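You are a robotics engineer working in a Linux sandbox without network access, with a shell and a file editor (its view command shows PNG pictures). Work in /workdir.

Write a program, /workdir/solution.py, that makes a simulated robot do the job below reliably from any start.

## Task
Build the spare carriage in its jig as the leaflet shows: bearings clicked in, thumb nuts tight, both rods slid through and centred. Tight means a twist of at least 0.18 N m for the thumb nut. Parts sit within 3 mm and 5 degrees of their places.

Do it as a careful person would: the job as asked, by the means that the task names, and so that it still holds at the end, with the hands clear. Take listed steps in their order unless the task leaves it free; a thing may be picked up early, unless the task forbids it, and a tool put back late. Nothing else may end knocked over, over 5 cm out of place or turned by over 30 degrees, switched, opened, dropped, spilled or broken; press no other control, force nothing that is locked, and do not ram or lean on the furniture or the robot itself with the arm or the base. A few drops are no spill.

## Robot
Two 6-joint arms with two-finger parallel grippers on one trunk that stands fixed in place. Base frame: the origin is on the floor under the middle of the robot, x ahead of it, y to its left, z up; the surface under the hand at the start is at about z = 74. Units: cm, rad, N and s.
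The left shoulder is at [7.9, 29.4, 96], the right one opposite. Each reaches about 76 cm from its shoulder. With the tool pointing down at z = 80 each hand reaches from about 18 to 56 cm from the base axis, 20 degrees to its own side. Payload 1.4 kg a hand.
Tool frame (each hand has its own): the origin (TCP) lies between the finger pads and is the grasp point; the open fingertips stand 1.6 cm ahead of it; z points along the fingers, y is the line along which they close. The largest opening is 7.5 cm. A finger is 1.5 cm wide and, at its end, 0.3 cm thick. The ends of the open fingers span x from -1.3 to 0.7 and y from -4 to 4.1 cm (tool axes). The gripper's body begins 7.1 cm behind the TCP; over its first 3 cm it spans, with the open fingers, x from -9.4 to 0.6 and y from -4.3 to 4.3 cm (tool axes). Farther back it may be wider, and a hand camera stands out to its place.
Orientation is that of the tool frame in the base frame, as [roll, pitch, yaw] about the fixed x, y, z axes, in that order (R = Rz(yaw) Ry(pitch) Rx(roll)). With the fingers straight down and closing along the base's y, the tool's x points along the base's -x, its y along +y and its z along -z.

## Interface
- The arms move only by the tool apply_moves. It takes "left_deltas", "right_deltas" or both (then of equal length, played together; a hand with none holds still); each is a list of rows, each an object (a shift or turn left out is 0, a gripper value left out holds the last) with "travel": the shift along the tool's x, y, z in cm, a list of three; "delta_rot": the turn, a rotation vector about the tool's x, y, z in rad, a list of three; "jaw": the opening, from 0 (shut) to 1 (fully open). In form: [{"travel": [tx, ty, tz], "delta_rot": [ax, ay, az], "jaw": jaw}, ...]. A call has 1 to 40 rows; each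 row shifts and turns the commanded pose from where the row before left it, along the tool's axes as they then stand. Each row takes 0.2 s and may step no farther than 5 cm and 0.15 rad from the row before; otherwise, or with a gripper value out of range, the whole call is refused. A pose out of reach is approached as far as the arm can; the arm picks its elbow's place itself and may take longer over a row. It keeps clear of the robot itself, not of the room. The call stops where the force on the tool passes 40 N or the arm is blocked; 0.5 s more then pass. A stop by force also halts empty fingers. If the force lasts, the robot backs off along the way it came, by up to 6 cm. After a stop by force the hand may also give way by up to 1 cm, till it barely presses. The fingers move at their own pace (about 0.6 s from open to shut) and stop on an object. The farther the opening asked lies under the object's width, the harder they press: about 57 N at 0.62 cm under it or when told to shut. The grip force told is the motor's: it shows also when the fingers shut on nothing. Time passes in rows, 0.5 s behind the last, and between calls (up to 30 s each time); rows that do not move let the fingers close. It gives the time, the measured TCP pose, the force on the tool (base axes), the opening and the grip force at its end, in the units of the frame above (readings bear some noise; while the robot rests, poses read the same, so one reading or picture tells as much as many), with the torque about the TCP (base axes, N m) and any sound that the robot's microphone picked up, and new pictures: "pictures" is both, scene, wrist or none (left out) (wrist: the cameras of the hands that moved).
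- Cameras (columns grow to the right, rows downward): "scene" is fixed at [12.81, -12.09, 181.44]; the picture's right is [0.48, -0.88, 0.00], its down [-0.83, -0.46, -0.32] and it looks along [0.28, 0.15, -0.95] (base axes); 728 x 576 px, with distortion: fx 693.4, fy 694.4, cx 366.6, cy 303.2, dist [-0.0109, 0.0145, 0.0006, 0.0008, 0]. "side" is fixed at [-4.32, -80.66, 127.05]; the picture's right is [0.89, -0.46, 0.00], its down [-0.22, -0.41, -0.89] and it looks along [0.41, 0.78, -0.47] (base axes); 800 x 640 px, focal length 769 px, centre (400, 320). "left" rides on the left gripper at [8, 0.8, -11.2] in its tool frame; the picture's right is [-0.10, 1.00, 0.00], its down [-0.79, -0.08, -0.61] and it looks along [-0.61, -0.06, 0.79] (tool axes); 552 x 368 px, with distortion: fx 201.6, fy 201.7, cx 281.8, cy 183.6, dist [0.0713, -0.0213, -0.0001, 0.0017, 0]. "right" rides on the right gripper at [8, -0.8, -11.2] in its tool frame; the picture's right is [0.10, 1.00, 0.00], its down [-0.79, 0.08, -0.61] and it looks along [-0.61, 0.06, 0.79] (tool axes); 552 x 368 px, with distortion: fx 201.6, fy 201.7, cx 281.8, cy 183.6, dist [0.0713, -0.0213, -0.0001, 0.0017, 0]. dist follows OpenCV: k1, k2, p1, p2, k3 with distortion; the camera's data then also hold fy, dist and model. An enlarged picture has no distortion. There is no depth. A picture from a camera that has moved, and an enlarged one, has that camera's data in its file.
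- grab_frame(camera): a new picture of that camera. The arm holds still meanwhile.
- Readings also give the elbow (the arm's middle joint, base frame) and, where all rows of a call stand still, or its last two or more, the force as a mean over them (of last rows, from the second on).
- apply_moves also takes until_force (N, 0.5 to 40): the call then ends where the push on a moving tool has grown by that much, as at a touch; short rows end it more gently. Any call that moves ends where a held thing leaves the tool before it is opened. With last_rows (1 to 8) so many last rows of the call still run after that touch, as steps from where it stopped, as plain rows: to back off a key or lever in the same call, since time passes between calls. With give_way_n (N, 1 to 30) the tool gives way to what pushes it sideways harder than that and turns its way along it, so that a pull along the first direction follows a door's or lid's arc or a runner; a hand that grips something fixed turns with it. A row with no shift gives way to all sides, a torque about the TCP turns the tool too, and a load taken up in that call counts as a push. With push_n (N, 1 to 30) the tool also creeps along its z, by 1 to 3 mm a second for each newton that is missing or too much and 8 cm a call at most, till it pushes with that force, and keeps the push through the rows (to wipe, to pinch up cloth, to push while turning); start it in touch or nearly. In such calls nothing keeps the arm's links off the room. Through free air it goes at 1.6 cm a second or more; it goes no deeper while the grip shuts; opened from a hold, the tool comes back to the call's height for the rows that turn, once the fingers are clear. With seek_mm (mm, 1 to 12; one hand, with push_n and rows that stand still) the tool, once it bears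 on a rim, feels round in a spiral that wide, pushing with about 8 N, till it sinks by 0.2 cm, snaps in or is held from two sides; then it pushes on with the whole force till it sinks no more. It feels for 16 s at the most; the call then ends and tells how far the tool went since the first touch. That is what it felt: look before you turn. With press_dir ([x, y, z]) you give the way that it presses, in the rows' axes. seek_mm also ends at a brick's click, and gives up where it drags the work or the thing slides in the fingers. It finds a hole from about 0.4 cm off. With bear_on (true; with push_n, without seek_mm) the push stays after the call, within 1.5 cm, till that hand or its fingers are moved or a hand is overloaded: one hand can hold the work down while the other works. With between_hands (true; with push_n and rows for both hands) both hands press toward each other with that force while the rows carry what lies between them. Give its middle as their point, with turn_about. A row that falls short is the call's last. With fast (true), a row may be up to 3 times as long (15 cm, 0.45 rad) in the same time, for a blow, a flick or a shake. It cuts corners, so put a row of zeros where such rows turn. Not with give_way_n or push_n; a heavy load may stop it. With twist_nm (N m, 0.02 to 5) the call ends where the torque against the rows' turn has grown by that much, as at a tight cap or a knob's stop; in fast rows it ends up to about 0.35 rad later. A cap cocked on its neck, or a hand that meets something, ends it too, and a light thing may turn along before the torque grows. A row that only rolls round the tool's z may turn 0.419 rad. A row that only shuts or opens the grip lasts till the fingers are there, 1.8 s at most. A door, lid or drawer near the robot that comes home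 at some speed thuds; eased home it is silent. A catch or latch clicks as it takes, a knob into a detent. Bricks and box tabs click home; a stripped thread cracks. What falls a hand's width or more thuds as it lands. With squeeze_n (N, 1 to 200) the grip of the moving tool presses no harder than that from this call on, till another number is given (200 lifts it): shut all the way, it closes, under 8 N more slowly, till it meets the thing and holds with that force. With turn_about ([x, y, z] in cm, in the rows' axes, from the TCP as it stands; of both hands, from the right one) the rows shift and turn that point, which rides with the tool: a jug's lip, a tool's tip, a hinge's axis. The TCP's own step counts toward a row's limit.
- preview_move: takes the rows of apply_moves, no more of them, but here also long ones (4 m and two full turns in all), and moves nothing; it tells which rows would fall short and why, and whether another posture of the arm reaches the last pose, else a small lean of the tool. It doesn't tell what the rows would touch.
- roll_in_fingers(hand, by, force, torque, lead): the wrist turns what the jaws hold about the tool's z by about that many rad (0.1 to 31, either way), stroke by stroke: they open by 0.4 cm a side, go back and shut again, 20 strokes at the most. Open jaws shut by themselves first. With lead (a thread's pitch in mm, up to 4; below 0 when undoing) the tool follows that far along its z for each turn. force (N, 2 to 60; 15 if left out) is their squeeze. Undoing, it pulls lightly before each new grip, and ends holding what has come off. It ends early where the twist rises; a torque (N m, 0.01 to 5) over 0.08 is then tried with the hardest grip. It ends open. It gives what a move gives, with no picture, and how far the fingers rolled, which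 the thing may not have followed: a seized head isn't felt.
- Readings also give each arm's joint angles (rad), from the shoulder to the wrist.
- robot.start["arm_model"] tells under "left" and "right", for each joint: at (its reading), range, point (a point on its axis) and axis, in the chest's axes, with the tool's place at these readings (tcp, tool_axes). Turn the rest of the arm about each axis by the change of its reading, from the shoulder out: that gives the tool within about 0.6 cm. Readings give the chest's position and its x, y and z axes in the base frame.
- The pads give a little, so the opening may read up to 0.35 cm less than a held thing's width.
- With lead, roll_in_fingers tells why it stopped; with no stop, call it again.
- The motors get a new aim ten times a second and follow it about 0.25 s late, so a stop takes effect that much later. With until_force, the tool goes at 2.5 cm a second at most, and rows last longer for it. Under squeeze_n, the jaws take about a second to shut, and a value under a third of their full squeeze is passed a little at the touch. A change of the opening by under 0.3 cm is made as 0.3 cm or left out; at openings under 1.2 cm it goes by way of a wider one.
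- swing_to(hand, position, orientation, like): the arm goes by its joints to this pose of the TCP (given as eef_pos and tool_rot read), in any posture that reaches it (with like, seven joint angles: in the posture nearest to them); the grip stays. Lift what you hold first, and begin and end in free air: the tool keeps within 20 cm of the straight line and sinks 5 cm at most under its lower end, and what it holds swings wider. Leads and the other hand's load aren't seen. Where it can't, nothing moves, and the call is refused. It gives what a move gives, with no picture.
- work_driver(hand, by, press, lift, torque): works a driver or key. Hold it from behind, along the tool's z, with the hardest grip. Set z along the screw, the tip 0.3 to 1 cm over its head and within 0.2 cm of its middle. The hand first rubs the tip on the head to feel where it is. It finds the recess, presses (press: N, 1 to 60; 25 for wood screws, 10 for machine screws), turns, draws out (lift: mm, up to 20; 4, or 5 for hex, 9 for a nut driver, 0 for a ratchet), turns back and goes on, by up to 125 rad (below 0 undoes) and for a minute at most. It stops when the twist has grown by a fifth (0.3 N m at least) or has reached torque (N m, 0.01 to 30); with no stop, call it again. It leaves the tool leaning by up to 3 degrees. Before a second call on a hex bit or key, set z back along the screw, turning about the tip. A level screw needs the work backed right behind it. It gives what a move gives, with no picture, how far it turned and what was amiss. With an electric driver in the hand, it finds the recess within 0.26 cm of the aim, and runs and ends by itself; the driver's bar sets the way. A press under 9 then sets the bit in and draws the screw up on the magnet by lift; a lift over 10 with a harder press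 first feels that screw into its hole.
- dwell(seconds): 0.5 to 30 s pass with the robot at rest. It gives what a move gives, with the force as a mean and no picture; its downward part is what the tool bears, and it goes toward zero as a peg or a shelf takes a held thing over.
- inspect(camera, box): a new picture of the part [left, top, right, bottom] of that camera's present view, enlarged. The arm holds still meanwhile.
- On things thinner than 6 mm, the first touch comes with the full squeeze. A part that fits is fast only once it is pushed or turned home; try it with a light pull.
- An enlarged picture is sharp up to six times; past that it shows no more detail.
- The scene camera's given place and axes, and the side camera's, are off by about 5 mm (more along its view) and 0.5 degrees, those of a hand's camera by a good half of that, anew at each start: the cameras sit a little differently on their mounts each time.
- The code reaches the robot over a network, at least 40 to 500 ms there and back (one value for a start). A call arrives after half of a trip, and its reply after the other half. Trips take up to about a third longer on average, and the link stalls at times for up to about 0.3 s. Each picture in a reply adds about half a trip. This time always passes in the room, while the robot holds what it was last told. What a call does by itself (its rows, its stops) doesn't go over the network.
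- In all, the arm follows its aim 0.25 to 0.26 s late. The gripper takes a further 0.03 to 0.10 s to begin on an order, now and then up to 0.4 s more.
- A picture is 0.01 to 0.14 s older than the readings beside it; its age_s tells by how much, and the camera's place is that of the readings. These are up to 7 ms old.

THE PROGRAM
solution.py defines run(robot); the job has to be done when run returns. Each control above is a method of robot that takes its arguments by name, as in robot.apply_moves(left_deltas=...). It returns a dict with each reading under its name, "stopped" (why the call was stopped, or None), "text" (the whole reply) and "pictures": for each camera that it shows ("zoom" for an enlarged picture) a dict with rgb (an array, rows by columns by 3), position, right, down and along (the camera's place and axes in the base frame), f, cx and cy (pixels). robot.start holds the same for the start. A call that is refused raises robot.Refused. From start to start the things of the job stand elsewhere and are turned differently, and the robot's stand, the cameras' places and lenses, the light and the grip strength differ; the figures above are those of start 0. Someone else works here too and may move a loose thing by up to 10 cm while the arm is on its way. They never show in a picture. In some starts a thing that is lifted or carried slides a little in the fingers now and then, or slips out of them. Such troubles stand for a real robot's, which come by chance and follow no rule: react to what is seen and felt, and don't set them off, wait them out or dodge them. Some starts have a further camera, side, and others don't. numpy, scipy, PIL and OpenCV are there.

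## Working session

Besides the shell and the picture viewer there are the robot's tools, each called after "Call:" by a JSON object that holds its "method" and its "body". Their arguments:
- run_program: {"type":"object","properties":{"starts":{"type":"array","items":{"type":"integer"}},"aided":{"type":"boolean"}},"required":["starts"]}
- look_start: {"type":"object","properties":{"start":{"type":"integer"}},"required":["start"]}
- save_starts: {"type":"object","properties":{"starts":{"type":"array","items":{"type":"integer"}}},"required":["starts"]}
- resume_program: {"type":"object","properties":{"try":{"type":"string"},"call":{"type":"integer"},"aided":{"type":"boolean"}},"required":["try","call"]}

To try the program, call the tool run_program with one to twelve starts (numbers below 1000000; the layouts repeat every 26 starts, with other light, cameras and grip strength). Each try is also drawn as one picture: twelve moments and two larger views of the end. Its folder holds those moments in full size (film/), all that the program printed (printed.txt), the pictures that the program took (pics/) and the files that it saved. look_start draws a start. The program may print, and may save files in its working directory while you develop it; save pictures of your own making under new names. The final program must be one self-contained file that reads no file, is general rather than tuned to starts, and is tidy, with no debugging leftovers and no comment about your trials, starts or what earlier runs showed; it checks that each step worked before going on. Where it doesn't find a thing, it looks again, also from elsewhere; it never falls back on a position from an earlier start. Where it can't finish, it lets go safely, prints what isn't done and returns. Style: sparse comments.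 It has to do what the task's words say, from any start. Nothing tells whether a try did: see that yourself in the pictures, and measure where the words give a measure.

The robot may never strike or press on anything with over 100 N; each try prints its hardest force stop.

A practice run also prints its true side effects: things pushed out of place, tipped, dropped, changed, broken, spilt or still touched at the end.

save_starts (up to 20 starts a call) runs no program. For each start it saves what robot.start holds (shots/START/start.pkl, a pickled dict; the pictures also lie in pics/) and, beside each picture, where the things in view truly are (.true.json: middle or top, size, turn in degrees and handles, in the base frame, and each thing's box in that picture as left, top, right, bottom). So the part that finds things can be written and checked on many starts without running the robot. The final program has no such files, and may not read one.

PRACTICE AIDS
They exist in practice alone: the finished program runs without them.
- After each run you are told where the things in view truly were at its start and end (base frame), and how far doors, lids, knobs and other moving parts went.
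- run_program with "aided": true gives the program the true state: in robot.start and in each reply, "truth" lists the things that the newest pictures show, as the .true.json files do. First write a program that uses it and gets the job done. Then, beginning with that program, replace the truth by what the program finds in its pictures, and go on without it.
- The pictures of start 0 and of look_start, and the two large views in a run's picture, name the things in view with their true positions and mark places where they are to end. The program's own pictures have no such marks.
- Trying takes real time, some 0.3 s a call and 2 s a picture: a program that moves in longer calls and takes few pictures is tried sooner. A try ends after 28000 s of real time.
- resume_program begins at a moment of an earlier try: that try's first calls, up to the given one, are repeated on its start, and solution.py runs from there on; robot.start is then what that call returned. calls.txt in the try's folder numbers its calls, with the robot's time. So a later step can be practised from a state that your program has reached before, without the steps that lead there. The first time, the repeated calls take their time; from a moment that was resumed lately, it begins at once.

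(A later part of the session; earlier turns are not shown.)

```bash
cd /workdir; cat src/h_fetch.py; cat src/g_bench.py
```

```text
# ---------------------------------------------------------------- fetching things

# How far from its seat a part first meets its guide, and how hard it is held (N).
ENTRY = {BEARING: 0.6, IDLER: 1.6, SPACER: 3.6, COVER: 1.6, NUT: 1.1, ROD: 14.8}
SQUEEZE = {BEARING: 200, IDLER: 25, SPACER: 25, COVER: 40, NUT: 40, ROD: 200}
ROD_SHORT = 6.2      # a rod is let go so far before its seat, and pushed the rest of the way


def stations(kind, seat):
    """The poses through which the hand has to take a part at its seat, each with the lift needed there."""
    if kind is ROD:
        return [(seat @ Pose(p=-back * UP), 2) for back in (ROD_SHORT, 11, ENTRY[ROD] + 1.5)]
    if kind is NUT:
        return [(seat.moved(0.6 * UP).turned(turn * UP), 2) for turn in (0, -0.9)]
    return [(seat.moved((0 if kind is BEARING else 0.3) * UP), ENTRY[kind] + 1.2)]


def leaning(kind, axis, rods):
    """For a thing set down with this axis: how far from rest it is, and how far from how it is needed."""
    upright, flat = math.acos(min(1, abs(axis[2]))), math.asin(min(1, abs(axis[2])))
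    if kind is BEARING:
        skew = math.acos(min(1, abs(unit(axis * (1, 1, 0)) @ rods)))
        return flat / 32, skew + 2 * (skew > 40 * RAD)
    if kind is NUT and (axis[2] < 0 or upright > 45 * RAD):
        return flat / 15, 4.0
    return {ROD: flat / 4, COVER: upright / 10, SPACER: upright / 22}.get(kind, upright / 32), 0.0


class Fetcher(Bench):
    def placing(self, arm, room, kind, hold, width, place, margin=0.12):
        """The best of the poses in which a thing held so can be brought to its place."""
        choices, back, clear = [], hold.inv(), 0.04 if kind is BEARING else CLEAR
        for seat in seatings(kind, place):
            if (seat.R @ back.R)[2, 2] < -0.5:
                eases = []
                for station, lift in stations(kind, seat):
                    eases.append(room.ease(arm, station @ back, (width + 0.65, width), clear, lift, margin))
                    if eases[-1] is None:
                        break
                else:
                    choices.append((min(eases), seat))
        return best(choices)

    def free_spots(self, room, kind, place):
        """Bare places on the table, handy for the arm that is nearest to the place."""
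        base = min((arm.kin.base for arm in self.arms), key=lambda b: norm(b - place.p))
        points = grid(TABLE + 0.8, 1.5, (24, -46, 62, 46)).reshape(-1, 3)
        flat = spatial.cKDTree(room.points[room.points[:, 2] < TABLE + 8, :2])
        free = np.minimum(flat.query(points[:, :2])[0], inset(self.table, points) - 2) * (room.slabs.distance(points - 0.5 * UP) > 0)
        free -= {COVER: 4.5, ROD: 5.5}.get(kind, 0)
        merit = 0.4 * np.minimum(free, 5) - 0.05 * np.abs(np.linalg.norm((points - base)[:, :2], axis=1) - 46)
        merit -= 0.02 * np.abs(points[:, 1] - 0.3 * base[1])
        spots = []
        for i in np.argsort(-merit):
            if free[i] > 2.6 and len(spots) < 12 and all(norm(points[i] - p) > 5 for _, p in spots):
                spots.append((merit[i], points[i]))
        return spots

    def staging(self, arm, room, kind, hold, width, spots, lenience=1.0):
        """The best way to set a thing down so that it comes to rest as it is needed."""
        attitudes = []
        for yaw, tilt in itertools.product(np.arange(24) * 15 * RAD, TILTS):
            R = tool_axes(yaw, tilt)
            lean, amiss = leaning(kind, R @ hold.R[:, 2], self.jig.R[:, 1])
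            depth = -np.min(hold(kind.points) @ R[2] - R[2] @ hold.p)
            fingers = min(R[2] @ (vec(x, 0, 1.49) - hold.p) for x in (FRONT, -0.65))
            drop = max(0.03, 0.15 - fingers - depth)
            if lean < lenience * RAD and drop < 0.6 * lenience:
                attitudes.append((1.7 * lean / RAD + amiss + 2 * drop, R, depth + drop))
        found = None
        for cost, R, height in sorted(attitudes, key=lambda a: a[0]):
            for merit, spot in spots:
                if found and 1.6 + merit - cost < found[0]:
                    break
                tool = Pose(R, vec(*spot[:2], TABLE + height) - R @ hold.p)
                ease = room.ease(arm, tool, (width + 1.0,))
                if ease is not None and (not found or ease + merit - cost > found[0]):
                    points = (tool @ hold)(kind.points)
                    if room.tree.query(points)[0].min() > 0.8 and inset(self.table, points).min() > 1:
                        found = ease + merit - cost, tool
        return found

    def choose(self, thing, place, arms, near=None):
        """The best grip: one that serves for the place as well, else one to set the thing down with."""
        room, options = self.room(thing), {}
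        for grip in grips(thing):
            for arm in arms:
                ease = room.ease(arm, grip.tool, (grip.span + 0.7, grip.width), lift=3)
                if ease is not None:
                    merit = ease - grip.cost - (0.8 * near.gap(grip.tool)[1] if near else 0)
                    options[arm, grip.key] = best([(merit, arm, grip), options.get((arm, grip.key), (None,))])
        options = sorted(options.values(), key=lambda o: -o[0])
        spots = self.free_spots(room, thing.kind, place)
        for margin in (1.0, 0.45, None, 0.12) if thing.kind in SMALL else (1.0, 0.45, 0.12, None):
            found = None
            for merit, arm, grip in options:
                if found and merit + (1.3 if margin else 2.8) < found[0]:
                    break
                then = (self.placing(arm, room, thing.kind, grip.hold, grip.width, place, margin) if margin else
                        self.staging(arm, room, thing.kind, grip.hold, grip.width, spots))
                if then and (not found or merit + then[0] > found[0]):
                    found = merit + then[0], arm, grip
            if found:
                note('plan', thing.kind.name, thing.pose.p, thing.pose.R[:, 2], found[1].side, 'margin', margin, 'merit', float(found[0]), 'z', found[2].tool.R[:, 2], 'y', found[2].tool.R[:, 1])  #DBG
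                return found
        return None

    def opening(self, arm, thing, grip):
        room = self.room(thing)
        return next((grip.span + more for more in (1.8, 1.4, 1.0) if room.clearance(arm, grip.tool, grip.span + more) > 0.25),
                    grip.span + 0.7)

    def pick(self, thing, place):
        """Takes the thing up; gives the arm that holds it, or None."""
        plan = self.choose(thing, place, self.arms)
        if not plan:
            if thing.kind in SMALL:
                self.rake(thing)
            return None
        _, arm, grip = plan
        for _ in range(3):
            self.travel(arm, grip.tool.moved(5.5 * UP), grip.span + 1.8)
            thing = self.find_again(arm, thing)
            plan = thing and self.choose(thing, place, [arm], grip.tool)
            if not plan:
                return None
            before, (_, arm, grip) = grip, plan
            shift, turn = before.tool.gap(grip.tool)
            if shift < 2.5 and turn < 0.4:
                break
        else:
            self.travel(arm, grip.tool.moved(4 * UP))
        return arm if self.take(arm, thing, grip) else None

    def take(self, arm, thing, grip):
        arm.jaw = self.opening(arm, thing, grip)
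        arm.move(grip.tool.moved(3.0 * UP), 1.5)
        arm.move(grip.tool.moved(2.2 * UP))
        before = thing.pose
        if not self.measure(arm, thing):
            self.rise(arm, 4)
            return False
        tool = grip.tool.moved(thing.pose.p - before.p)
        long = 1 if thing.kind is COVER else 2
        if abs(before.R[2, long]) < 0.9:
            tool = tool.turned(swing(before.R[:, long], thing.pose.R[:, long])[2] * UP, thing.pose.p)
        arm.move(tool.moved(1.6 * UP))
        arm.settle(tool.moved(1.5 * UP), TIP, 0.12, 3)
        arm.move(tool, 0.5, free=False)
        arm.settle(tool, TIP, 0.15, 2)
        note('at grip', arm.miss(tool, grip.hold.p))  #DBG
        arm.shut(SQUEEZE[thing.kind])
        note('shut', float(arm.width), 'of', float(grip.width))  #DBG
        if not -min(0.6, grip.width / 2) < arm.width - grip.width < 0.15:
            arm.open(grip.span + 1.0)
            self.rise(arm, 5)
            return False
        pitch = rotvec(arm.pose().R.T @ tool.R) * (0, 1, 0)
        arm.held, arm.gripped = thing, arm.width
        arm.hold = Pose(rot(pitch) @ grip.hold.R, arm.pose().inv()(thing.pose.p) * (1, 0, 1))
        self.rise(arm, 4.5, 1.0)
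        self.measure_held(arm)
        return True

    def find_again(self, arm, thing):
        """Looks for the thing at its place and then around it; it may have been moved."""
        kind, centre = thing.kind, thing.pose.p
        if kind not in SMALL:
            self.look_around(arm, centre, 7)
            found = thing if self.measure(arm, thing) else None
        else:
            nearest = lambda radius: min((t for t in self.look_around(arm, centre, radius) if t.kind is kind),
                                         key=lambda t: norm(t.pose.p - centre), default=None)
            found = nearest(5)
            if not found or norm(found.pose.p - centre) > 2.5:
                found = thing if self.measure(arm, thing, 0.62) else nearest(13)
        self.things = [t for t in self.things if t not in (thing, found)] + [found] * bool(found)
        self.prune(found)
        return found

    def raking(self, thing):
        """The best stroke that draws a part to a handier place with the side of the shut fingers."""
        room, choices, centre = self.room(thing), [], thing.pose.p
        points = thing.pose(thing.kind.points)
        top = points[:, 2].max()
        for arm, skew in itertools.product(self.arms, (0, 8, -8, 18, -18, 30, -30, 45, -45)):
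            out = rot(skew * RAD * UP) @ unit((centre - arm.kin.base) * (1, 1, 0))
            heading, edge = math.atan2(out[1], out[0]), np.max((points - centre) @ out)
            for length in (3, 4.5, 6):
                track = centre - np.linspace(1, length, 8)[:, None] * out
                free = min(room.tree.query(track)[0].min(), room.slabs.distance(track * (1, 1, 0) + (TABLE + 0.4) * UP).min())
                if free < edge + 0.7:
                    break
                handy = min(free - edge, 2.5) / 2.5 - 0.25 * max(0, norm((track[-1] - arm.kin.base)[:2]) - 67.5)
                for roll, tilt, beyond in itertools.product((90, -90), range(45, 70, 4), (1.0, 0.6, 0.2, -0.3, -0.8, -1.2)):
                    R = tool_axes(heading, tilt * RAD, roll * RAD)
                    sunk = max(0, beyond) * math.tan((80 - tilt) * RAD)
                    tool = Pose(R, vec(*(centre + (edge + beyond) * out)[:2], top + 0.22 - sunk) - 1.49 * R[:, 2])
                    eases = [room.ease(arm, tool.moved(-back * out), (0.0,), 0.05, 2.5) for back in (0, length)]
                    if None not in eases:
                        choices.append((min(eases) + handy + 1.5 * min(beyond, 0.7) + sunk, arm, tool, -length * out))
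        return best(choices)

    def rake(self, thing):
        for _ in range(2):
            plan = self.raking(thing)
            if not plan:
                return
            _, arm, tool, stroke = plan
            self.travel(arm, tool.moved(5 * UP + 0.3 * stroke), 0.0)
            before, thing = thing.pose.p, self.find_again(arm, thing)
            if not thing or norm(thing.pose.p - before) > 3:
                return
        arm.move(arm.reachable(tool.moved(2 * UP)))
        plan = self.measure(arm, thing) and self.raking(thing)
        if plan and plan[1] is arm:
            _, arm, tool, stroke = plan
            note('rake', thing.kind.name, thing.pose.p, arm.side, tool.R[:, 2], tool.R[:, 0], tool.p + 1.49 * tool.R[:, 2] - thing.pose.p, stroke, 'spare', arm.solve(tool)[1])  #DBG
            arm.move(tool.moved(1.5 * UP))
            arm.settle(tool.moved(1.2 * UP), TIP, 0.12, 3)
            arm.move(tool, 0.4, free=False)
            note('  at', arm.miss(tool, TIP)); arm.look_at(footprint(thing.pose.p, 3))  #DBG
            arm.glide(arm.line(tool, tool.moved(stroke), 0.3), -2.0 * UP, push=True)
            note('  end', arm.miss(tool.moved(stroke), TIP)); arm.look_at(footprint(thing.pose.p + stroke, 5))  #DBG
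            arm.press(0 * UP, 2)
            thing.pose = thing.pose.moved(stroke)
        self.rise(arm, 5)

    def let_go(self, arm, more=0.7):
        thing = arm.held
        thing.pose = arm.pose() @ arm.hold
        arm.open(arm.width + more + 0.2)
        return thing

    def lay_down(self, thing):
        """Takes it that a thing has come to rest below where it was."""
        axis, centre = thing.pose.R[:, 2], thing.pose.p
        if thing.kind is COVER:
            R, height = rot(swing(axis, UP)) @ thing.pose.R, 0.25
        else:
            axis = UP if abs(axis[2]) > 0.7 and thing.kind is not ROD else unit(axis * (1, 1, 0))
            R, height = about(axis), thing.kind.extent(axis)
        thing.pose = Pose(R, vec(*centre[:2], floor_at([t for t in self.things if t is not thing], centre) + height))

    def set_down(self, arm, place):
        kind, room = arm.held.kind, self.room(arm.held)
        spots = self.free_spots(room, kind, place)
        found = self.staging(arm, room, kind, arm.hold, arm.width, spots) or self.staging(arm, room, kind, arm.hold, arm.width, spots, 6)
        if not found:
            raise Stuck("there is no place to set the " + kind.name + " down")
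        tool = found[1]
        note('stage', tool.p, (tool @ arm.hold).R[:, 2])  #DBG
        self.travel(arm, tool.moved(4 * UP))
        arm.move(tool.moved(0.8 * UP))
        for depth in (0, 0.25, 0.5):
            arm.move(tool.moved(-depth * UP), 0.4, free=False)
            if arm.miss(tool.moved(-depth * UP), arm.hold.p)[2] < -0.15:
                break
        self.lay_down(self.let_go(arm, 1.0))
        self.rise(arm, 5)

    def search(self, kind):
        for views in (VIEWS, MORE_VIEWS):
            pics = self.scan(self.left, views) + self.scan(self.right, views)
            if views is VIEWS:
                first = pics
            if kind not in SMALL:
                self.list_large(first + pics * (views is not VIEWS), kind)
            self.list_parts(first + pics * (views is not VIEWS))
            if any(self.failed(t) < 3 for t in self.likeliest(kind)):
                return
        self.failures = []

    def fetch(self, kind, place):
        """Ends with a part of this kind in a hand that can bring it to the place."""
        searches = 0
        for _ in range(16):
            arm = next((a for a in self.arms if a.held), None)
            things = [t for t in self.likeliest(kind) if self.failed(t) < 3]
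            if arm:
                found = self.placing(arm, self.room(arm.held), kind, arm.hold, arm.width + 0.1, place)
                if found:
                    return arm, found[1]
                self.set_down(arm, place)
            elif things:
< truncated lines 288-411 >
...eight -= 1
        arm.move(here.moved(height * UP), step, free=False)

    def assembly(self):
        """The carriage as far as it is built."""
        return PLATE + [s.placed(self.jig.inv() @ t.pose) for t in self.things if t.mounted for s in t.kind.solids]

    def occluders(self, arm, pic):
        return [pic.hand] + ([(arm.held.kind.solids, arm.eye.inv() @ arm.hold)] if arm.held else [])

    def sight(self, arm, pics=None):
        """Fits the jig in a picture, and corrects the arm's model by it."""
        pics = pics or [arm.look_at(self.jig(footprint(-UP, 11)))]
        pose, _, spread = arm.expect(self.jig)
        doubt, solids, others = math.sqrt(max(np.linalg.eigvalsh(spread[:2, :2]))), STAND + self.assembly(), self.occluders(arm, pics[0])
        span = int(np.clip(pics[0].f / max(pose.p[2], 5) * (2.5 * doubt + 0.6), 12, 120))
        start = slide(pics[0], solids, pose, others, span, turns=np.arange(-2, 3) * 0.035 if doubt > 1 else (0.0,))
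        firm = np.linalg.inv(4 * spread + np.linalg.inv(stiffness(0.5, 0.015)))
        fit = Fit(pics, solids, start, firm, others, prior=pose, reaches=(10, 7, 4, 2.5))
        note('sight', arm.side, 'doubt', doubt, 'sup', fit.support, fit.count, twist(pose, fit.pose) * [1, 1, 1, 57, 57, 57]); snap('sight', fit, pics)  #DBG
        if fit.support < 0.6 or fit.count < 100:
            return False
        arm.learn(self.jig, fit)
        arm.anchor(self.jig, fit.pose)
        return True

    def glimpse(self, arm, pic):
        """Corrects the hand's place by a part of the jig that a picture happens to show."""
        pose, scale = pic.pose.inv() @ self.jig, pic.f / norm(self.jig.p - pic.pose.p)
        fit = Fit([pic], STAND + self.assembly(), pose, stiffness(vec(0.4, 0.4, 0.15), 0.002, pic.pose.R.T), [pic.hand],
                  reaches=(0.6 * scale, 0.25 * scale, 5, 2.5))
        note('glimpse', fit.support, fit.count, twist(self.jig, pic.pose @ fit.pose)[:3]); snap('glimpse', fit, [pic])  #DBG
        if fit.support > 0.6 and fit.count > 80:
            arm.anchor(self.jig, fit.pose)
            pic.pose = arm.camera()

    def locate_jig(self):
        arm = self.right
        for view in JIG_VIEWS:
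            self.visit(arm, view, 0.0)
            pic = arm.look([115, 0, 437, 215])
            fit = find_jig(pic)
            note('jig', fit.support, fit.count); snap('jig', fit, [pic])  #DBG
            if fit.support > 0.62 and fit.count > 150:
                seen = pic.pose @ fit.pose
                self.jig = Pose(rot(wrap(math.atan2(seen.R[1, 0], seen.R[0, 0]), math.pi) * UP), vec(*seen.p[:2], DECK))
                if seen.R[:, 0] @ self.jig.R[:, 0] < 0:
                    fit.pose = fit.pose @ Pose(rot(math.pi * UP))
                arm.learn(self.jig, fit)
                self.things += [Thing(HOLDER, self.jig), Thing(CARRIAGE, self.jig)]
                return
        raise Stuck("the jig was not found")

    def calibrate(self, arm):
        """Looks at the jig from several sides, to learn how the arm's readings err."""
        out = unit((self.jig.p - arm.kin.base) * (1, 1, 0))
        seen = 0
        for turn, tilt, height, aside in ((0, 15, 18, 0), (35, 20, 13, 0), (-35, 30, 9, 0), (0, 45, 8, 0),
                                          (-20, 10, 12, 14), (20, 25, 16, 6), (0, 30, 14, -4), (-15, 20, 18, 4)):
            pose = Pose(tool_axes(math.atan2(out[1], out[0]) + arm.sign * turn * RAD, tilt * RAD),
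                        self.jig.p + height * UP - 0.6 * height * math.tan(tilt * RAD) * out + vec(-1, arm.sign * aside, 0))
            for _ in range(10):
                if arm.solve(pose)[1] > 0.5:
                    self.travel(arm, pose)
                    seen += self.sight(arm)
                    break
                pose = pose.moved(-2 * out)
            if seen == 5:
                return
        if seen < 3:
            raise Stuck("the " + arm.side + " hand's camera did not find the jig")

    def scan(self, arm, views):
        pics = []
        for view in views:
            self.visit(arm, view, 0.0)
            pics += [arm.look(tile) for tile in TILES]
        return pics

    def survey(self):
        for arm in self.arms:
            if not arm.find_fingers():
                self.visit(arm, VIEWS[0])
                arm.find_fingers()
        self.park(self.left)
        self.locate_jig()
        pics = []
        for arm in self.arms:
            self.calibrate(arm)
            pics += self.scan(arm, VIEWS[::-1])
        if not self.find_fixtures(pics):
            pics += self.scan(self.left, MORE_VIEWS) + self.scan(self.right, MORE_VIEWS)
            if not self.find_fixtures(pics):
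                raise Stuck("the cover or the rods were not found")
        self.list_parts(pics)

    def find_fixtures(self, pics):
        self.table = find_table(pics)
        found = [Thing(HOLDER, self.jig)]
        for kind, z, hx, hy in ((BOARD, 0.8, 7, 10), (COVER_REST, 1.9, 2.5, 6.2), (ROD_REST, 0.8, 4, 6)):
            merit, pose = find_slab(pics, TABLE + z, hx, hy, found)
            found.append(Thing(kind, pose.moved(-z * UP), merit))
        merit, pose = find_leaflet(pics)
        found.append(Thing(LEAFLET, pose, merit))
        _, board, cover_rest, rod_rest, leaflet = found
        note('fixtures', [(t.kind.name, round(float(t.merit), 2), t.pose.p[:2]) for t in found])  #DBG
        if min(cover_rest.merit, rod_rest.merit) < 0.65:
            return False
        self.things += [t for t in found[1:] if t.merit > 0.5] + [Thing(COVER, cover_rest.pose.moved(1.65 * UP), 2)]
        self.things += [Thing(ROD, rod_rest.pose @ Pose(ALONG, [x, 0, 2]), 2) for x in (2.2, -2.2)]
        return True

    def list_parts(self, pics):
        sightings = [(t, pic, norm(t.pose.p - pic.pose.p)) for pic in pics for t in PartFinder(pic, self.things, self.table, 0.8).parts()]
        kept = []
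        for thing, pic, distance in sorted(sightings, key=lambda s: 0.012 * s[2] - s[0].merit):
            if all(other is pic or norm(thing.pose.p - t.pose.p) > 0.5 + 0.06 * distance for t, other in kept):
                kept.append((thing, pic))
        found = [self.at_rest(t) for t, _ in kept]
        self.things = [t for t in self.things if t not in self.loose(*SMALL)] + found
        self.prune()
        for t in found: note('part', t.kind.name, t.pose.p, t.pose.R[:, 2], float(t.merit))  #DBG

    def list_large(self, pics, kind):
        """Puts down where the cover or the rods may be now: on their rest or on the table."""
        self.things = [t for t in self.things if t not in self.loose(kind)]
        rest = self.loose(COVER_REST if kind is COVER else ROD_REST)[0]
        taken = [t for t in self.things if t.kind not in SMALL and t.kind is not PLATFORM]
        if kind is ROD:
            merit, pose = find_slab(pics, TABLE + 0.8, 4, 6, [t for t in taken if t is not rest])
            rest.pose = pose.moved(-0.8 * UP) if merit > 0.65 else rest.pose
            self.things += [Thing(ROD, rest.pose @ Pose(ALONG, [x, 0, 2]), 0.5) for x in (2.2, -2.2)]
            merit, pose = find_rod(pics, self.table, taken)
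            self.things += [Thing(ROD, pose, 1 + merit)] * bool(merit > 0.35)
        else:
            merit, pose = find_slab(pics, TABLE + 0.5, 2.5, 6.2, taken)
            self.things.append(Thing(COVER, pose.moved(-0.25 * UP) if merit > 0.65 else rest.pose.moved(1.65 * UP), 2))
        note('large', kind.name, float(merit), pose.p, pose.R[:, 1])  #DBG

    def at_rest(self, part):
        """Sets a fitted part upright or level, and on what is under it, where it is nearly so."""
        axis = part.pose.R[:, 2]
        if abs(axis[2]) > 0.997 or abs(axis[2]) < 0.07:
            resting = unit(axis * ((0, 0, 1) if abs(axis[2]) > 0.5 else (1, 1, 0)))
            part.pose, axis = part.pose.turned(swing(axis, resting)), resting
        lift = floor_at(self.things, part.pose.p) + part.kind.extent(axis) - part.pose.p[2]
        part.pose = part.pose.moved(lift * (lift > -0.55) * UP)
        return part

    def group(self, thing):
        """The thing, with the rest that it lies on and whatever else lies there."""
        for rest in self.loose(COVER_REST, ROD_REST):
            load = [t for t in self.loose(COVER, ROD) if t.pose.p[2] > TABLE + 1.5 and covered(t.pose.p, [rest], 0)]
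            if thing in load:
                return [rest] + load
        return [thing]

    def refit(self, pic, thing, reach):
        """Corrects the place of a flat or long thing; gives by how much it is seen too high, or None."""
        group, centre = self.group(thing), thing.pose.p
        placed = lambda things: [s.placed(thing.pose.inv() @ t.pose) for t in things for s in t.kind.solids]
        solids, rest = placed(group), placed(t for t in group if t is not thing)
        firm = stiffness(vec(reach, reach, 0.25), vec(0.008, 0.008, 0.08), pic.pose.R.T)
        pose, scale, fits = pic.pose.inv() @ thing.pose, pic.f / norm(centre - pic.pose.p), []
        for yaw in (None, 0, 0.035, -0.035, 0.07, -0.07):
            start = pose if yaw is None else slide(pic, solids, pic.pose.inv() @ thing.pose.turned(yaw * UP), [pic.hand], int(reach * scale))
            fits.append(Fit([pic], solids, start, firm, [pic.hand], (max(0.3 * scale, 6), max(0.12 * scale, 4), 3, 2.5), pose))
            if fits[-1].support > 0.8:
                break
        fit = max(fits, key=lambda f: f.support)
        own = Fit([pic], thing.kind.solids, fit.pose, stiffness(0.05, 0.005), [pic.hand, (rest, fit.pose)], (4, 2.5))
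        seen = pic.pose @ fit.pose
        note('refit', thing.kind.name, np.array([f.support for f in fits]), fit.count, 'own', own.support, own.count, twist(thing.pose, seen) * [1, 1, 1, 57, 57, 57]); snap('refit', fit, [pic])  #DBG
        if fit.support < 0.4 or own.support < 0.5 or own.count < 30:
            return None
        yaw = twist(thing.pose, seen)[5]
        for t in group:
            t.pose = t.pose.turned(yaw * UP, centre).moved((seen.p - centre) * (1, 1, 0))
        return seen.p[2] - centre[2]

    def look_around(self, arm, centre, radius):
        """Brings the parts near a place up to date; gives those that were seen."""
        pic = arm.look_at(footprint(centre, radius))
        if norm(centre - self.jig.p) < 14:
            self.glimpse(arm, pic)
        for thing in self.loose(BOARD, COVER):
            if np.linalg.norm(thing.pose(thing.kind.points) - centre, axis=1).min() < 5:
                self.refit(pic, thing, 1.2)
        finder = PartFinder(pic, self.things, self.table)
        found = [self.at_rest(t) for t in finder.parts() if norm(t.pose.p - centre) < 2 * radius]
        for thing in self.loose(*SMALL):
            if finder.shows(thing.pose.p) and norm(thing.pose.p - centre) < radius or any(
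                    norm(thing.pose.p - t.pose.p) < 1.6 for t in found):
                self.things.remove(thing)
        self.things += found
        for t in found: note('  seen', t.kind.name, t.pose.p, t.pose.R[:, 2], np.round(t.info, 2)); snap('seen', t.fit, [pic])  #DBG
        return found

    def measure(self, arm, thing, enough=0.5):
        """Fits a loose thing in a close picture; its size tells how high the hand is."""
        kind = thing.kind
        if kind not in SMALL:
            high = self.refit(arm.look_at(thing.pose(1.2 * kind.points)), thing, 1.5)
            arm.trim = arm.trim.moved(-(high or 0) * UP)
            return high is not None
        pic = arm.look_at(footprint(thing.pose.p, 2.0), kind.zoom)
        pose, others = pic.pose.inv() @ thing.pose, [pic.hand]
        if covered(thing.pose.p, self.loose(CARRIAGE), 0.5):
            others.append((self.assembly(), pic.pose.inv() @ self.jig))
        scale = pic.f / norm(pose.p)
        reaches = (max(0.2 * scale, 6), max(0.08 * scale, 4), 3, 2.5)
        starts = pose, slide(pic, kind.solids, pose, others, int(0.8 * scale))
        fit = max((Fit([pic], kind.solids, start, stiffness(0.4, 0.12), others, reaches) for start in starts), key=lambda f: f.support)
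        seen = pic.pose @ fit.pose
        note('measure', kind.name, fit.support, fit.count, seen.p - thing.pose.p, seen.R[:, 2]); snap('measure', fit, [pic])  #DBG
        if fit.support < enough or fit.count < 30:
            return False
        thing.pose = seen
        arm.trim = arm.trim.moved(self.at_rest(thing).pose.p - seen.p)
        return True

    def measure_held(self, arm, pics=None):
        """Fits the held thing between the fingers."""
        kind, tool = arm.held.kind, arm.eye.inv()
        pics = pics or [arm.look_at((arm.pose() @ arm.hold)(kind.points * 1.15), kind.zoom)]
        pitch = 0.15 if kind in SMALL else 0.04
        firm, scale = stiffness(vec(0.2, 0.05, 0.2), vec(0.03, pitch, 0.03), tool.R), pics[0].f / 14
        reaches, fits = (max(0.15 * scale, 6), max(0.06 * scale, 4), 3, 2.5), []
        turns = (0,) if kind is BEARING and abs(arm.hold.R[1, 2]) > 0.9 else (0, 2 * pitch, -2 * pitch)
        for turn, x, z in itertools.product(turns, (0, -0.35, 0.35), (0, 0.35, -0.3)):
            start = tool @ arm.hold.moved([x, 0, z]).turned([0, turn, 0])
            fits.append(Fit(pics, kind.solids, start, firm, [pics[0].hand], reaches))
            if fits[0].support > 0.6 or fits[-1].support > 0.8:
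                break
        fit = max(fits, key=lambda f: f.support * min(f.count, 60) + 5 * (f is fits[0]))
        if kind is ROD:
            shift, clearness = rod_end(pics, fit.pose, [pics[0].hand], -1, 1.6)
            note('  rear', float(shift), float(clearness))  #DBG
            if clearness > 10 and abs(shift) > 0.1:
                fit = Fit(pics, kind.solids, fit.pose @ Pose(p=shift * UP), firm, [pics[0].hand], reaches)
        note('held', kind.name, fit.support, fit.count, len(fits), twist(arm.hold, arm.eye @ fit.pose) * [1, 1, 1, 57, 57, 57], 'w', float(arm.width)); snap('held', fit, pics)  #DBG
        if fit.support > 0.45 and fit.count > 25:
            arm.hold = arm.eye @ fit.pose
        return fit.support > 0.45 and fit.count > 25

    def seen_at(self, arm, kind, seat, heights):
        """The pose in which a thing that was let go is seen at or over its seat, or None."""
        pic = arm.look_at(seat(kind.points * 1.3) + np.mean(heights) * UP, kind.zoom)
        others, scale = [pic.hand, (self.assembly(), pic.pose.inv() @ self.jig)], pic.f / norm(seat.p - pic.pose.p)
        firm = stiffness(vec(0.1, 0.1, 0.3), 0.05, pic.pose.R.T)
        fits = [Fit([pic], kind.solids, pic.pose.inv() @ seat.moved(h * UP), firm, others, (0.2 * scale, 0.1 * scale, 3, 2.5))
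                for h in heights]
        fit = max(fits, key=lambda f: f.support * min(f.count, 60) + 4 * (f is fits[0]))
        note('seen at', kind.name, np.array([f.support for f in fits]), fit.count, twist(seat, pic.pose @ fit.pose) * [1, 1, 1, 57, 57, 57]); snap('seated', fit, [pic])  #DBG
        return pic.pose @ fit.pose if fit.support > 0.6 and fit.count > 30 else None
```

```bash
cd /workdir; grep -n "CHECKPOINT" runs/017_start2002/log.txt | tail -20; grep -n "CHECKPOINT" runs/017_start2012/log.txt | tail -20
```

```text
330:   638 c443 CHECKPOINT held call 443
345:   668 c467 CHECKPOINT let go call 467
347:   668 c468 CHECKPOINT cover call 468
358:   695 c482 CHECKPOINT held call 482
368:   714 c497 CHECKPOINT let go call 497
370:   714 c498 CHECKPOINT nut call 498
385:   752 c519 CHECKPOINT held call 519
413:   802 c561 CHECKPOINT let go call 561
456:  1159 c704 CHECKPOINT nut call 704
466:  1189 c719 CHECKPOINT held call 719
476:  1213 c735 CHECKPOINT let go call 735
518:  1579 c857 CHECKPOINT rod call 857
528:  1600 c870 CHECKPOINT held call 870
557:  1659 c915 CHECKPOINT let go call 915
599:  1726 c966 CHECKPOINT held call 966
641:  1821 c1039 CHECKPOINT let go call 1039
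741:  2040 c1194 CHECKPOINT held call 1194
758:  2070 c1217 CHECKPOINT let go call 1217
810:  2173 c1293 CHECKPOINT held call 1293
827:  2202 c1315 CHECKPOINT let go call 1315
419:   572 c352 CHECKPOINT spacer call 352
437:   591 c364 CHECKPOINT held call 364
497:   648 c408 CHECKPOINT let go call 408
499:   648 c409 CHECKPOINT spacer call 409
521:   678 c424 CHECKPOINT held call 424
549:   706 c444 CHECKPOINT let go call 444
572:   736 c460 CHECKPOINT held call 460
593:   757 c475 CHECKPOINT let go call 475
595:   757 c476 CHECKPOINT cover call 476
617:   786 c490 CHECKPOINT held call 490
776:   944 c608 CHECKPOINT held call 608
802:   974 c627 CHECKPOINT let go call 627
804:   974 c628 CHECKPOINT nut call 628
835:  1014 c648 CHECKPOINT held call 648
857:  1041 c664 CHECKPOINT let go call 664
1138:  1522 c901 CHECKPOINT nut call 901
1192:  1597 c939 CHECKPOINT held call 939
1270:  1672 c996 CHECKPOINT let go call 996
1642:  2259 c1308 CHECKPOINT rod call 1308
1662:  2287 c1322 CHECKPOINT held call 1322
```

```bash
cd /workdir; sed -n 518,660p runs/017_start2002/log.txt | cut -c1-200
```

```text
  1579 c857 CHECKPOINT rod call 857
  1579 c857 plan rod [ 39.13 -33.18  76.  ] [-0.26  0.97  0.  ] right margin 1.00 merit 2.75 z [ 0.15 -0.55 -0.82] y [0.97 0.26 0.  ]
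  1579 c857 travel right [ 38.48 -30.78  82.16] rise 0 least 3.81
  1589 c861 refit rod [0.8  0.8  0.8  0.79 0.28 0.49] 625 own 0.76 201 [ 0.25 -0.09 -0.11  0.16 -0.06  0.21]
  1589 c861 plan rod [ 39.37 -33.27  76.  ] [-0.26  0.96  0.  ] right margin 1.00 merit 2.75 z [ 0.15 -0.55 -0.82] y [0.96 0.26 0.  ]
  1592 c864 refit rod [0.66 0.71 0.37 0.49 0.26 0.3 ] 495 own 0.70 145 [ 0.09 -0.08  0.12 -0.29 -0.24  0.04]
  1597 c867 at grip [0.04 0.06 0.15]
  1598 c868 shut 0.71 of 0.80
  1600 c870   rear -0.52 54.27
  1600 c870 held rod 0.81 129 1 [ 0.32  0.01 -0.22  0.51 -1.13 -0.26] w 0.71
  1600 c870 CHECKPOINT held call 870
  1600 c870 travel right [ 52.07 -30.58  82.89] rise 3 least 3.14
  1612 c873 sight right doubt 0.09 sup 0.73 601 [ 0.2  -0.18  0.21 -0.16 -0.62  0.08]
  1612 c874   rear -0.04 64.47
  1612 c874 held rod 0.83 114 1 [-0.06 -0.01 -0.11  0.43 -0.56 -0.05] w 0.71
  1616 c879   rear 0.00 54.42
  1616 c879 held rod 0.90 227 1 [ 0.08  0.02  0.06  0.2   0.67 -0.21] w 0.71
  1616 c879 register 0.79 224 [ 0.11 -0.05  0.04] [ 0.28 -0.01 -0.01]
  1620 c885   rear 0.00 50.25
  1620 c885 held rod 0.83 229 1 [-0.04 -0.01 -0.03  0.11 -0.39  0.02] w 0.71
  1620 c885 register 0.74 343 [-0.06  0.07 -0.01] [-0.01 -0.15 -0.44]
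  1620 c885 line up [-0.24  0.04 -0.19] [ 0.09 -0.   -0.08]
  1626 c889 lined [ 0.12 -0.15  0.13]
  1628 c890 entering (0, 0) [-0.16  1.32  0.47]
  1633 c897   rear 0.04 48.70
  1633 c897 held rod 0.78 231 1 [-0.05 -0.01 -0.02  0.02 -0.49  0.07] w 0.71
  1633 c897 register 0.67 304 [ 0.08 -0.1   0.07] [0.16 0.1  0.18]
  1633 c897 line up [ 0.01 -0.11 -0.02] [-0.8   0.01 -0.36]
  1638 c901 lined [ 0.13 -0.02  0.1 ]
  1641 c902 entering (0, 0) [-0.06  1.16  0.39]
  1643 c907   rear 0.00 48.58
  1643 c907 held rod 0.76 227 1 [ 0.02  0.01  0.02  0.11  0.15 -0.1 ] w 0.71
  1643 c907 register 0.72 274 [-0.02  0.02  0.02] [0.16 0.04 0.11]
  1643 c907 line up [-0.02  0.06  0.13] [ 0.26 -0.   -0.53]
  1646 c909 lined [0.01 0.01 0.05]
  1649 c910 entering (0.15, 0) [-0.05  0.05 -0.13]
  1651 c911 sliding 4 [-0.03  0.02 -0.11] [0.003, -0.053, 0.033, -0.027, 0.013, 0.008]
  1654 c912 sliding 6.50 [-0.03 -0.1  -0.11] [0.0, -0.06, 0.045, -0.037, 0.01, 0.006]
  1656 c913 sliding 8.60 [ 0.01  0.71 -0.06] [0.015, -0.055, 0.039, -0.046, 0.011, 0.021]
  1659 c915 CHECKPOINT let go call 915
  1659 c915 push right 5.00 -6.90 0.00
  1659 c915 travel right [ 51.89 -29.46  81.14] rise 3 least 1.67
  1666 c917 sight right doubt 0.06 sup 0.77 865 [-0.06 -0.22  0.15  0.6  -0.07 -0.37]
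  1676 c922 sight right doubt 0.05 sup 0.69 996 [ 0.11 -0.09  0.    0.63  0.14 -0.04]
  1676 c922   creep [-0.9   1.66 -0.43]
  1678 c923   creep [-0.92  1.14 -0.33]
  1680 c924   creep [-0.83  1.04 -0.36]
  1682 c925   creep [-0.74  0.7  -0.36]
  1684 c926   creep [-0.69  0.38 -0.37]
  1686 c927   creep [-0.66  0.25 -0.39]
  1687 c928   creep [-0.61  0.18 -0.42]
  1689 c929   creep [-0.6   0.15 -0.42]
  1690 c930   creep [-0.59  0.11 -0.42]
  1692 c931   creep [-0.6   0.04 -0.35]
  1696 c934 travel right [ 52.23 -10.74  83.85] rise 0 least 2.19
  1698 c936 sight right doubt 0.04 sup 0.76 650 [-0.02  0.02  0.03  0.08 -0.51  0.63]
  1698 c938 ends 0.00 [ 0.12  1.06 -2.    3.3 ]
  1698 c938 travel right [ 52.23 -10.74  86.35] rise 0 least 2.95
  1701 c940 sight right doubt 0.04 sup 0.91 362 [-0.04  0.   -0.1   0.   -0.33  0.56]
  1701 c942 ends 0.00 [ 1.68  1.12 -1.96  3.  ]
  1701 c942 travel right [ 52.23 -10.74  87.35] rise 0 least 4.82
  1705 c944 sight right doubt 0.06 sup 0.73 819 [-0.07  0.    0.03 -0.03 -0.29  0.5 ]
  1705 c946 ends 0.00 [ 2.    4.26 -2.    2.91]
  1705 c946 travel right [ 52.23 -10.74  84.85] rise 0 least 4.03
  1707 c947    text right right hand out of reach, approached as far as the arm can: row 1 (row 1: joint 4 at its end (1 is at the shoulder); short by 2.3 cm and 0.07 rad)
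  1707 c948 sight right doubt 0.06 sup 0.82 571 [-0.16 -0.13 -0.15  0.12  0.05  0.22]
  1707 c950 ends 0.00 [ 1.84  2.24 -1.96  3.29]
  1707 c950 travel right [ 52.23 -10.74  85.35] rise 0 least 3.75
  1708 c951    text right right hand out of reach, approached as far as the arm can: row 1 (row 1: joint 4 at its end (1 is at the shoulder); short by 1.8 cm and 0.105 rad)
  1708 c952 sight right doubt 0.05 sup 0.81 557 [-0.11 -0.05 -0.1  -0.03  0.14  0.29]
  1708 c954 ends 0.00 [ 2.    0.6  -2.    2.92]
  1708 c954 NOT DONE rod
  1708 c954 plan rod [ 35.22 -34.51  76.  ] [-0.26  0.96  0.  ] right margin 1.00 merit 2.76 z [ 0.15 -0.55 -0.82] y [0.96 0.26 0.  ]
  1708 c954 travel right [ 34.57 -32.11  82.16] rise 0 least 3.83
  1715 c957 refit rod [0.83] 471 own 0.81 215 [-0.06 -0.02 -0.13  0.2  -0.01  0.04]
  1715 c957 plan rod [ 35.16 -34.54  76.  ] [-0.26  0.96  0.  ] right margin 1.00 merit 2.75 z [ 0.15 -0.55 -0.82] y [0.96 0.26 0.  ]
  1719 c960 refit rod [0.76 0.74 0.75 0.76 0.28 0.44] 344 own 0.74 159 [ 0.06 -0.09  0.14  0.08 -0.13  0.1 ]
  1723 c963 at grip [-0.04 -0.02 -0.19]
  1724 c964 shut 0.67 of 0.80
  1726 c966   rear -0.48 75.08
  1726 c966 held rod 0.82 126 1 [ 0.33  0.01 -0.32  0.37 -0.93  0.01] w 0.67
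  1726 c966 CHECKPOINT held call 966
  1726 c966 travel right [ 52.07 -30.56  83.11] rise 3 least 3.14
  1738 c969 sight right doubt 0.06 sup 0.67 642 [ 0.18 -0.18  0.19  0.13 -0.45  0.19]
  1738 c970   rear 0.00 73.10
  1738 c970 held rod 0.83 120 1 [-0.01 -0.01  0.07  0.34 -0.05 -0.09] w 0.67
  1743 c975   rear 0.04 41.03
  1743 c975 held rod 0.78 227 1 [-0.04  0.03 -0.03 -0.   -0.54 -0.24] w 0.67
  1743 c975 register 0.81 439 [0.05 0.05 0.11] [ 0.17 -0.11 -0.07]
  1747 c981   rear 0.04 48.03
  1747 c981 held rod 0.79 228 1 [-0.05 -0.01 -0.01  0.03 -0.57  0.04] w 0.67
  1747 c981 register 0.63 392 [-0.06 -0.2  -0.21] [-0.01  0.03 -0.19]
  1747 c981 line up [-0.12 -0.49 -0.94] [-0.92  0.01  0.3 ]
  1752 c985 lined [-0.29 -0.07 -0.55]
  1755 c986 entering (0, 0) [-0.76  0.79 -0.33]
  1760 c993   rear -0.40 45.07
  1760 c993 held rod 0.67 237 1 [ 0.09  0.01 -0.08  0.29 -1.93 -0.34] w 0.67
  1760 c993 register 0.78 265 [0.12 0.18 0.22] [ 0.38 -0.48  0.32]
  1760 c993 line up [-0.38  0.53 -0.54] [-2.3   0.02 -0.21]
  1765 c997 lined [-0.27  0.07 -0.59]
  1768 c998 entering (0, 0) [-0.42  1.02 -0.27]
  1773 c1005   rear 0.00 48.20
  1773 c1005 held rod 0.81 107 1 [-0.08  0.    0.17 -0.09 -2.51  0.14] w 0.67
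  1773 c1005 register 0.87 145 [-0.02  0.04 -0.05] [ 0.39 -0.04 -0.03]
  1773 c1005 line up [-0.22 -0.16 -0.61] [-1.11  0.01 -0.14]
  1778 c1009 lined [-0.43 -0.04 -0.31]
  1781 c1010 entering (0.15, 0) [-0.52  0.91 -0.44]
  1786 c1017   rear 0.00 51.04
  1786 c1017 held rod 0.72 100 1 [-0.04 -0.01  0.07  0.02 -0.87  0.26] w 0.67
  1786 c1017 register 0.69 118 [-0.   -0.14  0.05] [-0.03  0.05 -0.05]
  1786 c1017 line up [-0.28 -0.09 -0.56] [-1.34  0.01 -0.72]
  1791 c1021 lined [-0.34  0.1  -0.1 ]
  1794 c1022 entering (-0.15, 0) [-0.14  0.69  0.12]
  1796 c1023    text right heard: pop
  1799 c1029   rear -0.28 44.77
  1799 c1029 held rod 0.70 90 1 [ 0.05  0.01 -0.2  -0.18 -3.23 -0.19] w 0.67
  1799 c1029 register 1.00 42 [0.17 0.18 0.01] [ 0.11 -0.09  0.08]
  1799 c1029 line up [ 0.18  0.67 -0.48] [-2.84  0.03 -0.95]
  1804 c1033 lined [ 0.04 -0.1  -0.09]
  1807 c1034 entering (0.3, 0) [0.83 0.55 0.67]
  1809 c1035 sliding 4 [0.8  2.66 1.07] [0.029, 0.051, -0.03, -0.033, -0.106, 0.019]
  1813 c1036 sliding 6.50 [0.61 5.08 2.42] [0.047, 0.04, -0.026, -0.055, -0.177, 0.011]
  1818 c1037 sliding 8.60 [0.71 7.14 3.23] [0.065, 0.039, -0.034, -0.073, -0.227, 0.01]
  1821 c1039 CHECKPOINT let go call 1039
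  1821 c1039 push right 5.00 -13.11 0.00
  1821 c1039 travel right [ 51.83 -35.67  81.14] rise 0 least 1.33
  1826 c1041 sight right doubt 0.05 sup 0.69 382 [-0.01 -0.37  0.33 -0.01 -0.26 -0.5 ]
  1842 c1047 sight right doubt 0.04 sup 0.67 1028 [ 0.01 -0.04  0.1   0.12  0.13 -0.7 ]
  1842 c1047   creep [-0.06  1.36 -0.01]
  1844 c1048   creep [-0.17  0.92 -0.17]
  1845 c1049   creep [0.01 0.62 0.16]
  1846 c1050   creep [-0.71  0.23 -0.43]
  1848 c1051   creep [-0.17  0.17 -0.11]
  1849 c1052   creep [-0.01  0.22 -0.12]
  1850 c1053   creep [0.21 0.06 0.06]
  1854 c1056 travel right [ 52.23 -10.74  83.85] rise 3 least 3.41
  1858 c1058 sight right doubt 0.03 sup 0.78 746 [-0.08  0.16  0.07  0.25  0.5  -0.04]
  1858 c1060 ends 0.00 [ 1.8   3.01 -2.    3.3 ]
  1858 c1060 travel right [ 52.23 -10.74  86.35] rise 0 least 2.86
  1860 c1062 sight right doubt 0.03 sup 0.81 358 [-0.04  0.05 -0.05  0.06  0.25 -0.32]
  1860 c1064 ends 0.00 [ 1.64  5.1  -2.    2.95]
  1860 c1064 travel right [ 52.23 -10.74  87.35] rise 0 least 4.85
  1864 c1066 sight right doubt 0.04 sup 0.71 842 [-0.02  0.25  0.06  0.34  0.52 -0.17]
```

```bash
cd /workdir; sed -n 286,314p src/h_fetch.py; sed -n 1,100p src/g_bench.py
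```

```text
                self.set_down(arm, place)
            elif things:
                thing = min(things, key=lambda t: norm(t.pose.p - place.p) + 20 * self.failed(t))
                self.failures.append(thing.pose.p)
                if self.pick(thing, place):
                    self.failures.pop()
            elif searches < 3:
                searches += 1
                self.search(kind)
        raise Stuck("no " + kind.name + " could be " + ("fetched" if things else "found"))

    def recover(self):
        """After a move was stopped: sees what the hand still holds, and gets clear."""
        arm = self.busy
        arm.read(arm.robot.dwell(seconds=1.0))
        arm.resume()
        thing, arm.held = arm.held, arm.held if arm.holds() else None
        if thing and not arm.held and arm.width > 0.4:
            arm.held, arm.gripped = thing, arm.width
            self.rise(arm, 3, 1.0)
            self.set_down(arm, self.jig)
        elif thing and not arm.held:
            thing.pose = arm.pose() @ arm.hold
            self.lay_down(thing)
        elif not thing and arm.jaw == 0 and arm.width > 0.4:
            arm.open(arm.width + 1.2)
        self.rise(arm, 4, 1.0)
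        if arm.held:
            self.measure_held(arm)


# ---------------------------------------------------------------- moving about and looking

TILES = ([20, 0, 296, 184], [256, 0, 532, 184])
# Poses to look from, for the left arm and mirrored for the right: x, y, z, heading, tilt.
VIEWS = [(30, 35, 100, 0, 0), (30, 12, 100, -15, 0), (52, 22, 102, -5, 20)]
MORE_VIEWS = [(40, 42, 100, 15, 10), (42, 4, 98, -30, 15), (24, 24, 97, -10, -5), (55, 36, 102, 8, 25)]
JIG_VIEWS = [(44, 10, 98, 0, 10), (44, -4, 98, -15, 20), (36, 18, 99, 0, 0), (52, 16, 100, 0, 20)]
PARKED = (26, 48, 98, 35, 5)


def footprint(centre, radius, height=1.0):
    return np.vstack([ring(radius, z, 12) for z in (-height, height)]) + centre


class Bench:
    """The two arms, and what is known of the things on the table."""

    def __init__(self, robot):
        self.arms = self.right, self.left = Arm(robot, "right"), Arm(robot, "left")
        self.things = [Thing(PLATFORM, Pose(p=TABLE * UP))]
        self.jig = self.table = self.busy = None
        self.failures = []

    def room(self, *without):
        return Room([t for t in self.things if t not in without])

    def loose(self, *kinds):
        return [t for t in self.things if t.kind in kinds and not t.mounted]

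    def lacking(self, kind):
        return COUNTS[kind] - sum(t.kind is kind and t.mounted for t in self.things)

    def failed(self, thing):
        return sum(norm((p - thing.pose.p)[:2]) < 1.5 for p in self.failures)

    def likeliest(self, kind):
        """The loose things of a kind that are most to be believed in."""
        return sorted(self.loose(kind), key=lambda t: 0.25 * self.failed(t) - t.merit)[:self.lacking(kind)]

    def prune(self, keep=None):
        """Forgets doubtful parts beyond the number that there must be."""
        for kind in SMALL:
            sure = self.likeliest(kind) + [keep]
            self.things = [t for t in self.things if t not in self.loose(kind) or t in sure or t.merit > 1.45]

    def raised(self, arm, q, height):
        J = arm.kin.jacobian(q)
        out = unit((arm.pose(q).p - arm.kin.base) * (1, 1, 0))
        step = np.linalg.solve(np.array([out @ J[:3, 1:3], J[2, 1:3]]) + [[0, -6], [0, 0]], [-0.3 * height, height])
        return np.clip(q + np.r_[0, step, 0, 0, 0], LIMITS[:, 0] + 0.04, LIMITS[:, 1] - 0.04)

    def travel(self, arm, pose, jaw=None):
        """Goes to a pose in free air, rising on the way as far as is needed to clear things."""
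        if self.busy is not arm:
            if self.busy:
                self.park(self.busy)
            arm.resume()
        self.busy = arm
        if norm(pose.p - arm.pose().p) > 12:
            arm.trim = Pose()
        room, start, goal = self.room(arm.held), arm.links(), arm.solve(arm.reachable(pose))[0]
        width = max(arm.width, jaw or 0)

        def clearance(q):
            tool = arm.pose(q)
            load = room.distance((tool @ arm.hold)(arm.held.kind.points)) if arm.held else 9
            return min(room.clearance(arm, tool, width), load)

        enough, routes = min(2.0, 0.8 * clearance(start), 0.8 * clearance(goal)), []
        for height in (0, 3, 6, 10, 15):
            stops = [start, self.raised(arm, start, height), self.raised(arm, goal, height), goal] if height else [start, goal]
            least = min(clearance(q) for a, b in zip(stops, stops[1:]) for q in arm.sweep(a, b, 1.5))
            routes.append((least, [q for a, b in zip(stops, stops[1:]) for q in arm.sweep(a, b)]))
            if least >= enough:
                break
        if jaw is not None:
            arm.jaw = min(jaw, OPENING)
        note('travel', arm.side, pose.p, 'rise', height, 'least', float(best(routes)[0]))  #DBG
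        arm.glide(best(routes)[1], rest=2)

    def visit(self, arm, view, jaw=None):
        x, y, z, heading, tilt = view
        pose = Pose(tool_axes(arm.sign * heading * RAD, tilt * RAD), [x, arm.sign * y, z])
        while arm.solve(pose)[1] < 0.2 and pose.p[2] > 92:
            pose = pose.moved(-UP)
        self.travel(arm, pose, jaw)

    def park(self, arm):
        self.visit(arm, PARKED)
        self.busy = None

    def rise(self, arm, height, step=1.5):
        here = arm.pose()
        while height > 1 and arm.solve(here.moved(height * UP))[1] < 0.03:
            height -= 1
        arm.move(here.moved(height * UP), step, free=False)

    def assembly(self):
```

```bash
cd /workdir; cat tools/show.py tools/show2.py 2>/dev/null || ls; ls runs/017_start2002 | head -30; ls runs/017_start2002/pics | wc -l; grep -n "" runs/017_start2002/calls.txt | sed -n 905,955p | cut -c1-200
```

```text
"""show.py RUN out idx... : pictures from log.pkl with the fits drawn"""
import sys,pickle,numpy as np,cv2
from PIL import Image
sys.path.insert(0,'/workdir/tools'); from mont import mont
def draw(e,k=1,dots=True):
    im=cv2.resize((255*(e['rgb']/255)**0.8).astype(np.uint8),None,fx=k,fy=k,interpolation=cv2.INTER_CUBIC)
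    for f in e['fits']*dots:
        for uv,good in f['uv']:
            for p,g in zip(uv,good): cv2.circle(im,tuple(np.round((p+.5)*k*16-8).astype(int).tolist()),14,(0,255,0) if g else (255,0,0),-1,cv2.LINE_AA,4)
    return im
if __name__=='__main__':
    import glob
    L=pickle.load(open(glob.glob('/workdir/runs/'+sys.argv[1]+'*/log.pkl')[0],'rb'))['pics']
    if len(sys.argv)==2:
        for i,e in enumerate(L): print(i,round(e['t']),e['side'],round(e['f']),e['rgb'].shape,e['held'],[(f['tag'],round(f['support'],2)) for f in e['fits']])
    else:
        ims=[]
        for a in sys.argv[2:]:
            i=int(a.rstrip('n')); im=draw(L[i],1,not a.endswith('n')); cv2.putText(im,str(i),(5,25),0,0.8,(255,255,0),2); ims.append(Image.fromarray(im))
        mont(ims,'/tmp/o.png',2 if len(ims)>1 else 1,None if len(ims)<=4 else (690,460))
import sys,pickle,glob,numpy as np,cv2
from PIL import Image
sys.path.insert(0,'/workdir/tools'); from mont import mont; from show import draw
ims=[];C={}
for a in sys.argv[1:]:
    r,a=a.split(':')
    if r not in C: C[r]=pickle.load(open(glob.glob('/workdir/runs/*'+r+'*/log.pkl')[-1] if '_' in r else sorted(glob.glob('/workdir/runs/*start'+r+'/log.pkl'))[-1],'rb'))['pics']
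    i=int(a.rstrip('n')); im=draw(C[r][i],1,not a.endswith('n')); cv2.putText(im,r+':'+str(i),(5,25),0,0.7,(255,255,0),2); ims.append(Image.fromarray(im))
mont(ims,'/tmp/o.png',2 if len(ims)<=4 else 3,None if len(ims)<=4 else (500,337))
calls.txt
film
film.png
log.pkl
log.txt
pics
printed.txt
solution.py
states.pkl
936
905:905 1643.5 s inspect
906:906 1643.8 s inspect
907:907 1644.0 s inspect
908:908 1645.3 s apply_moves
909:909 1646.4 s apply_moves
910:910 1648.9 s apply_moves
911:911 1651.3 s apply_moves
912:912 1653.6 s apply_moves
913:913 1655.7 s apply_moves
914:914 1656.7 s apply_moves
915:915 1658.8 s apply_moves
916:916 1665.6 s apply_moves
917:917 1665.7 s inspect
918:918 1668.2 s apply_moves
919:919 1669.3 s apply_moves
920:920 1670.3 s apply_moves
921:921 1676.0 s apply_moves
922:922 1676.2 s inspect
923:923 1678.5 s apply_moves
924:924 1680.3 s apply_moves
925:925 1682.2 s apply_moves
926:926 1683.9 s apply_moves
927:927 1685.5 s apply_moves
928:928 1687.2 s apply_moves
929:929 1688.8 s apply_moves
930:930 1690.5 s apply_moves
931:931 1692.2 s apply_moves
932:932 1692.3 s inspect
933:933 1694.3 s apply_moves
934:934 1695.9 s apply_moves
935:935 1698.2 s apply_moves
936:936 1698.4 s inspect
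937:937 1698.8 s inspect
938:938 1699.0 s inspect
939:939 1701.3 s apply_moves
940:940 1701.5 s inspect
941:941 1701.8 s inspect
942:942 1702.1 s inspect
943:943 1704.9 s apply_moves
944:944 1705.1 s inspect
945:945 1705.5 s inspect
946:946 1705.7 s inspect
947:947 1706.7 s apply_moves
948:948 1706.8 s inspect
949:949 1707.2 s inspect
950:950 1707.4 s inspect
951:951 1708.4 s apply_moves
952:952 1708.6 s inspect
953:953 1709.0 s inspect
954:954 1709.2 s inspect
955:955 1714.8 s apply_moves
```

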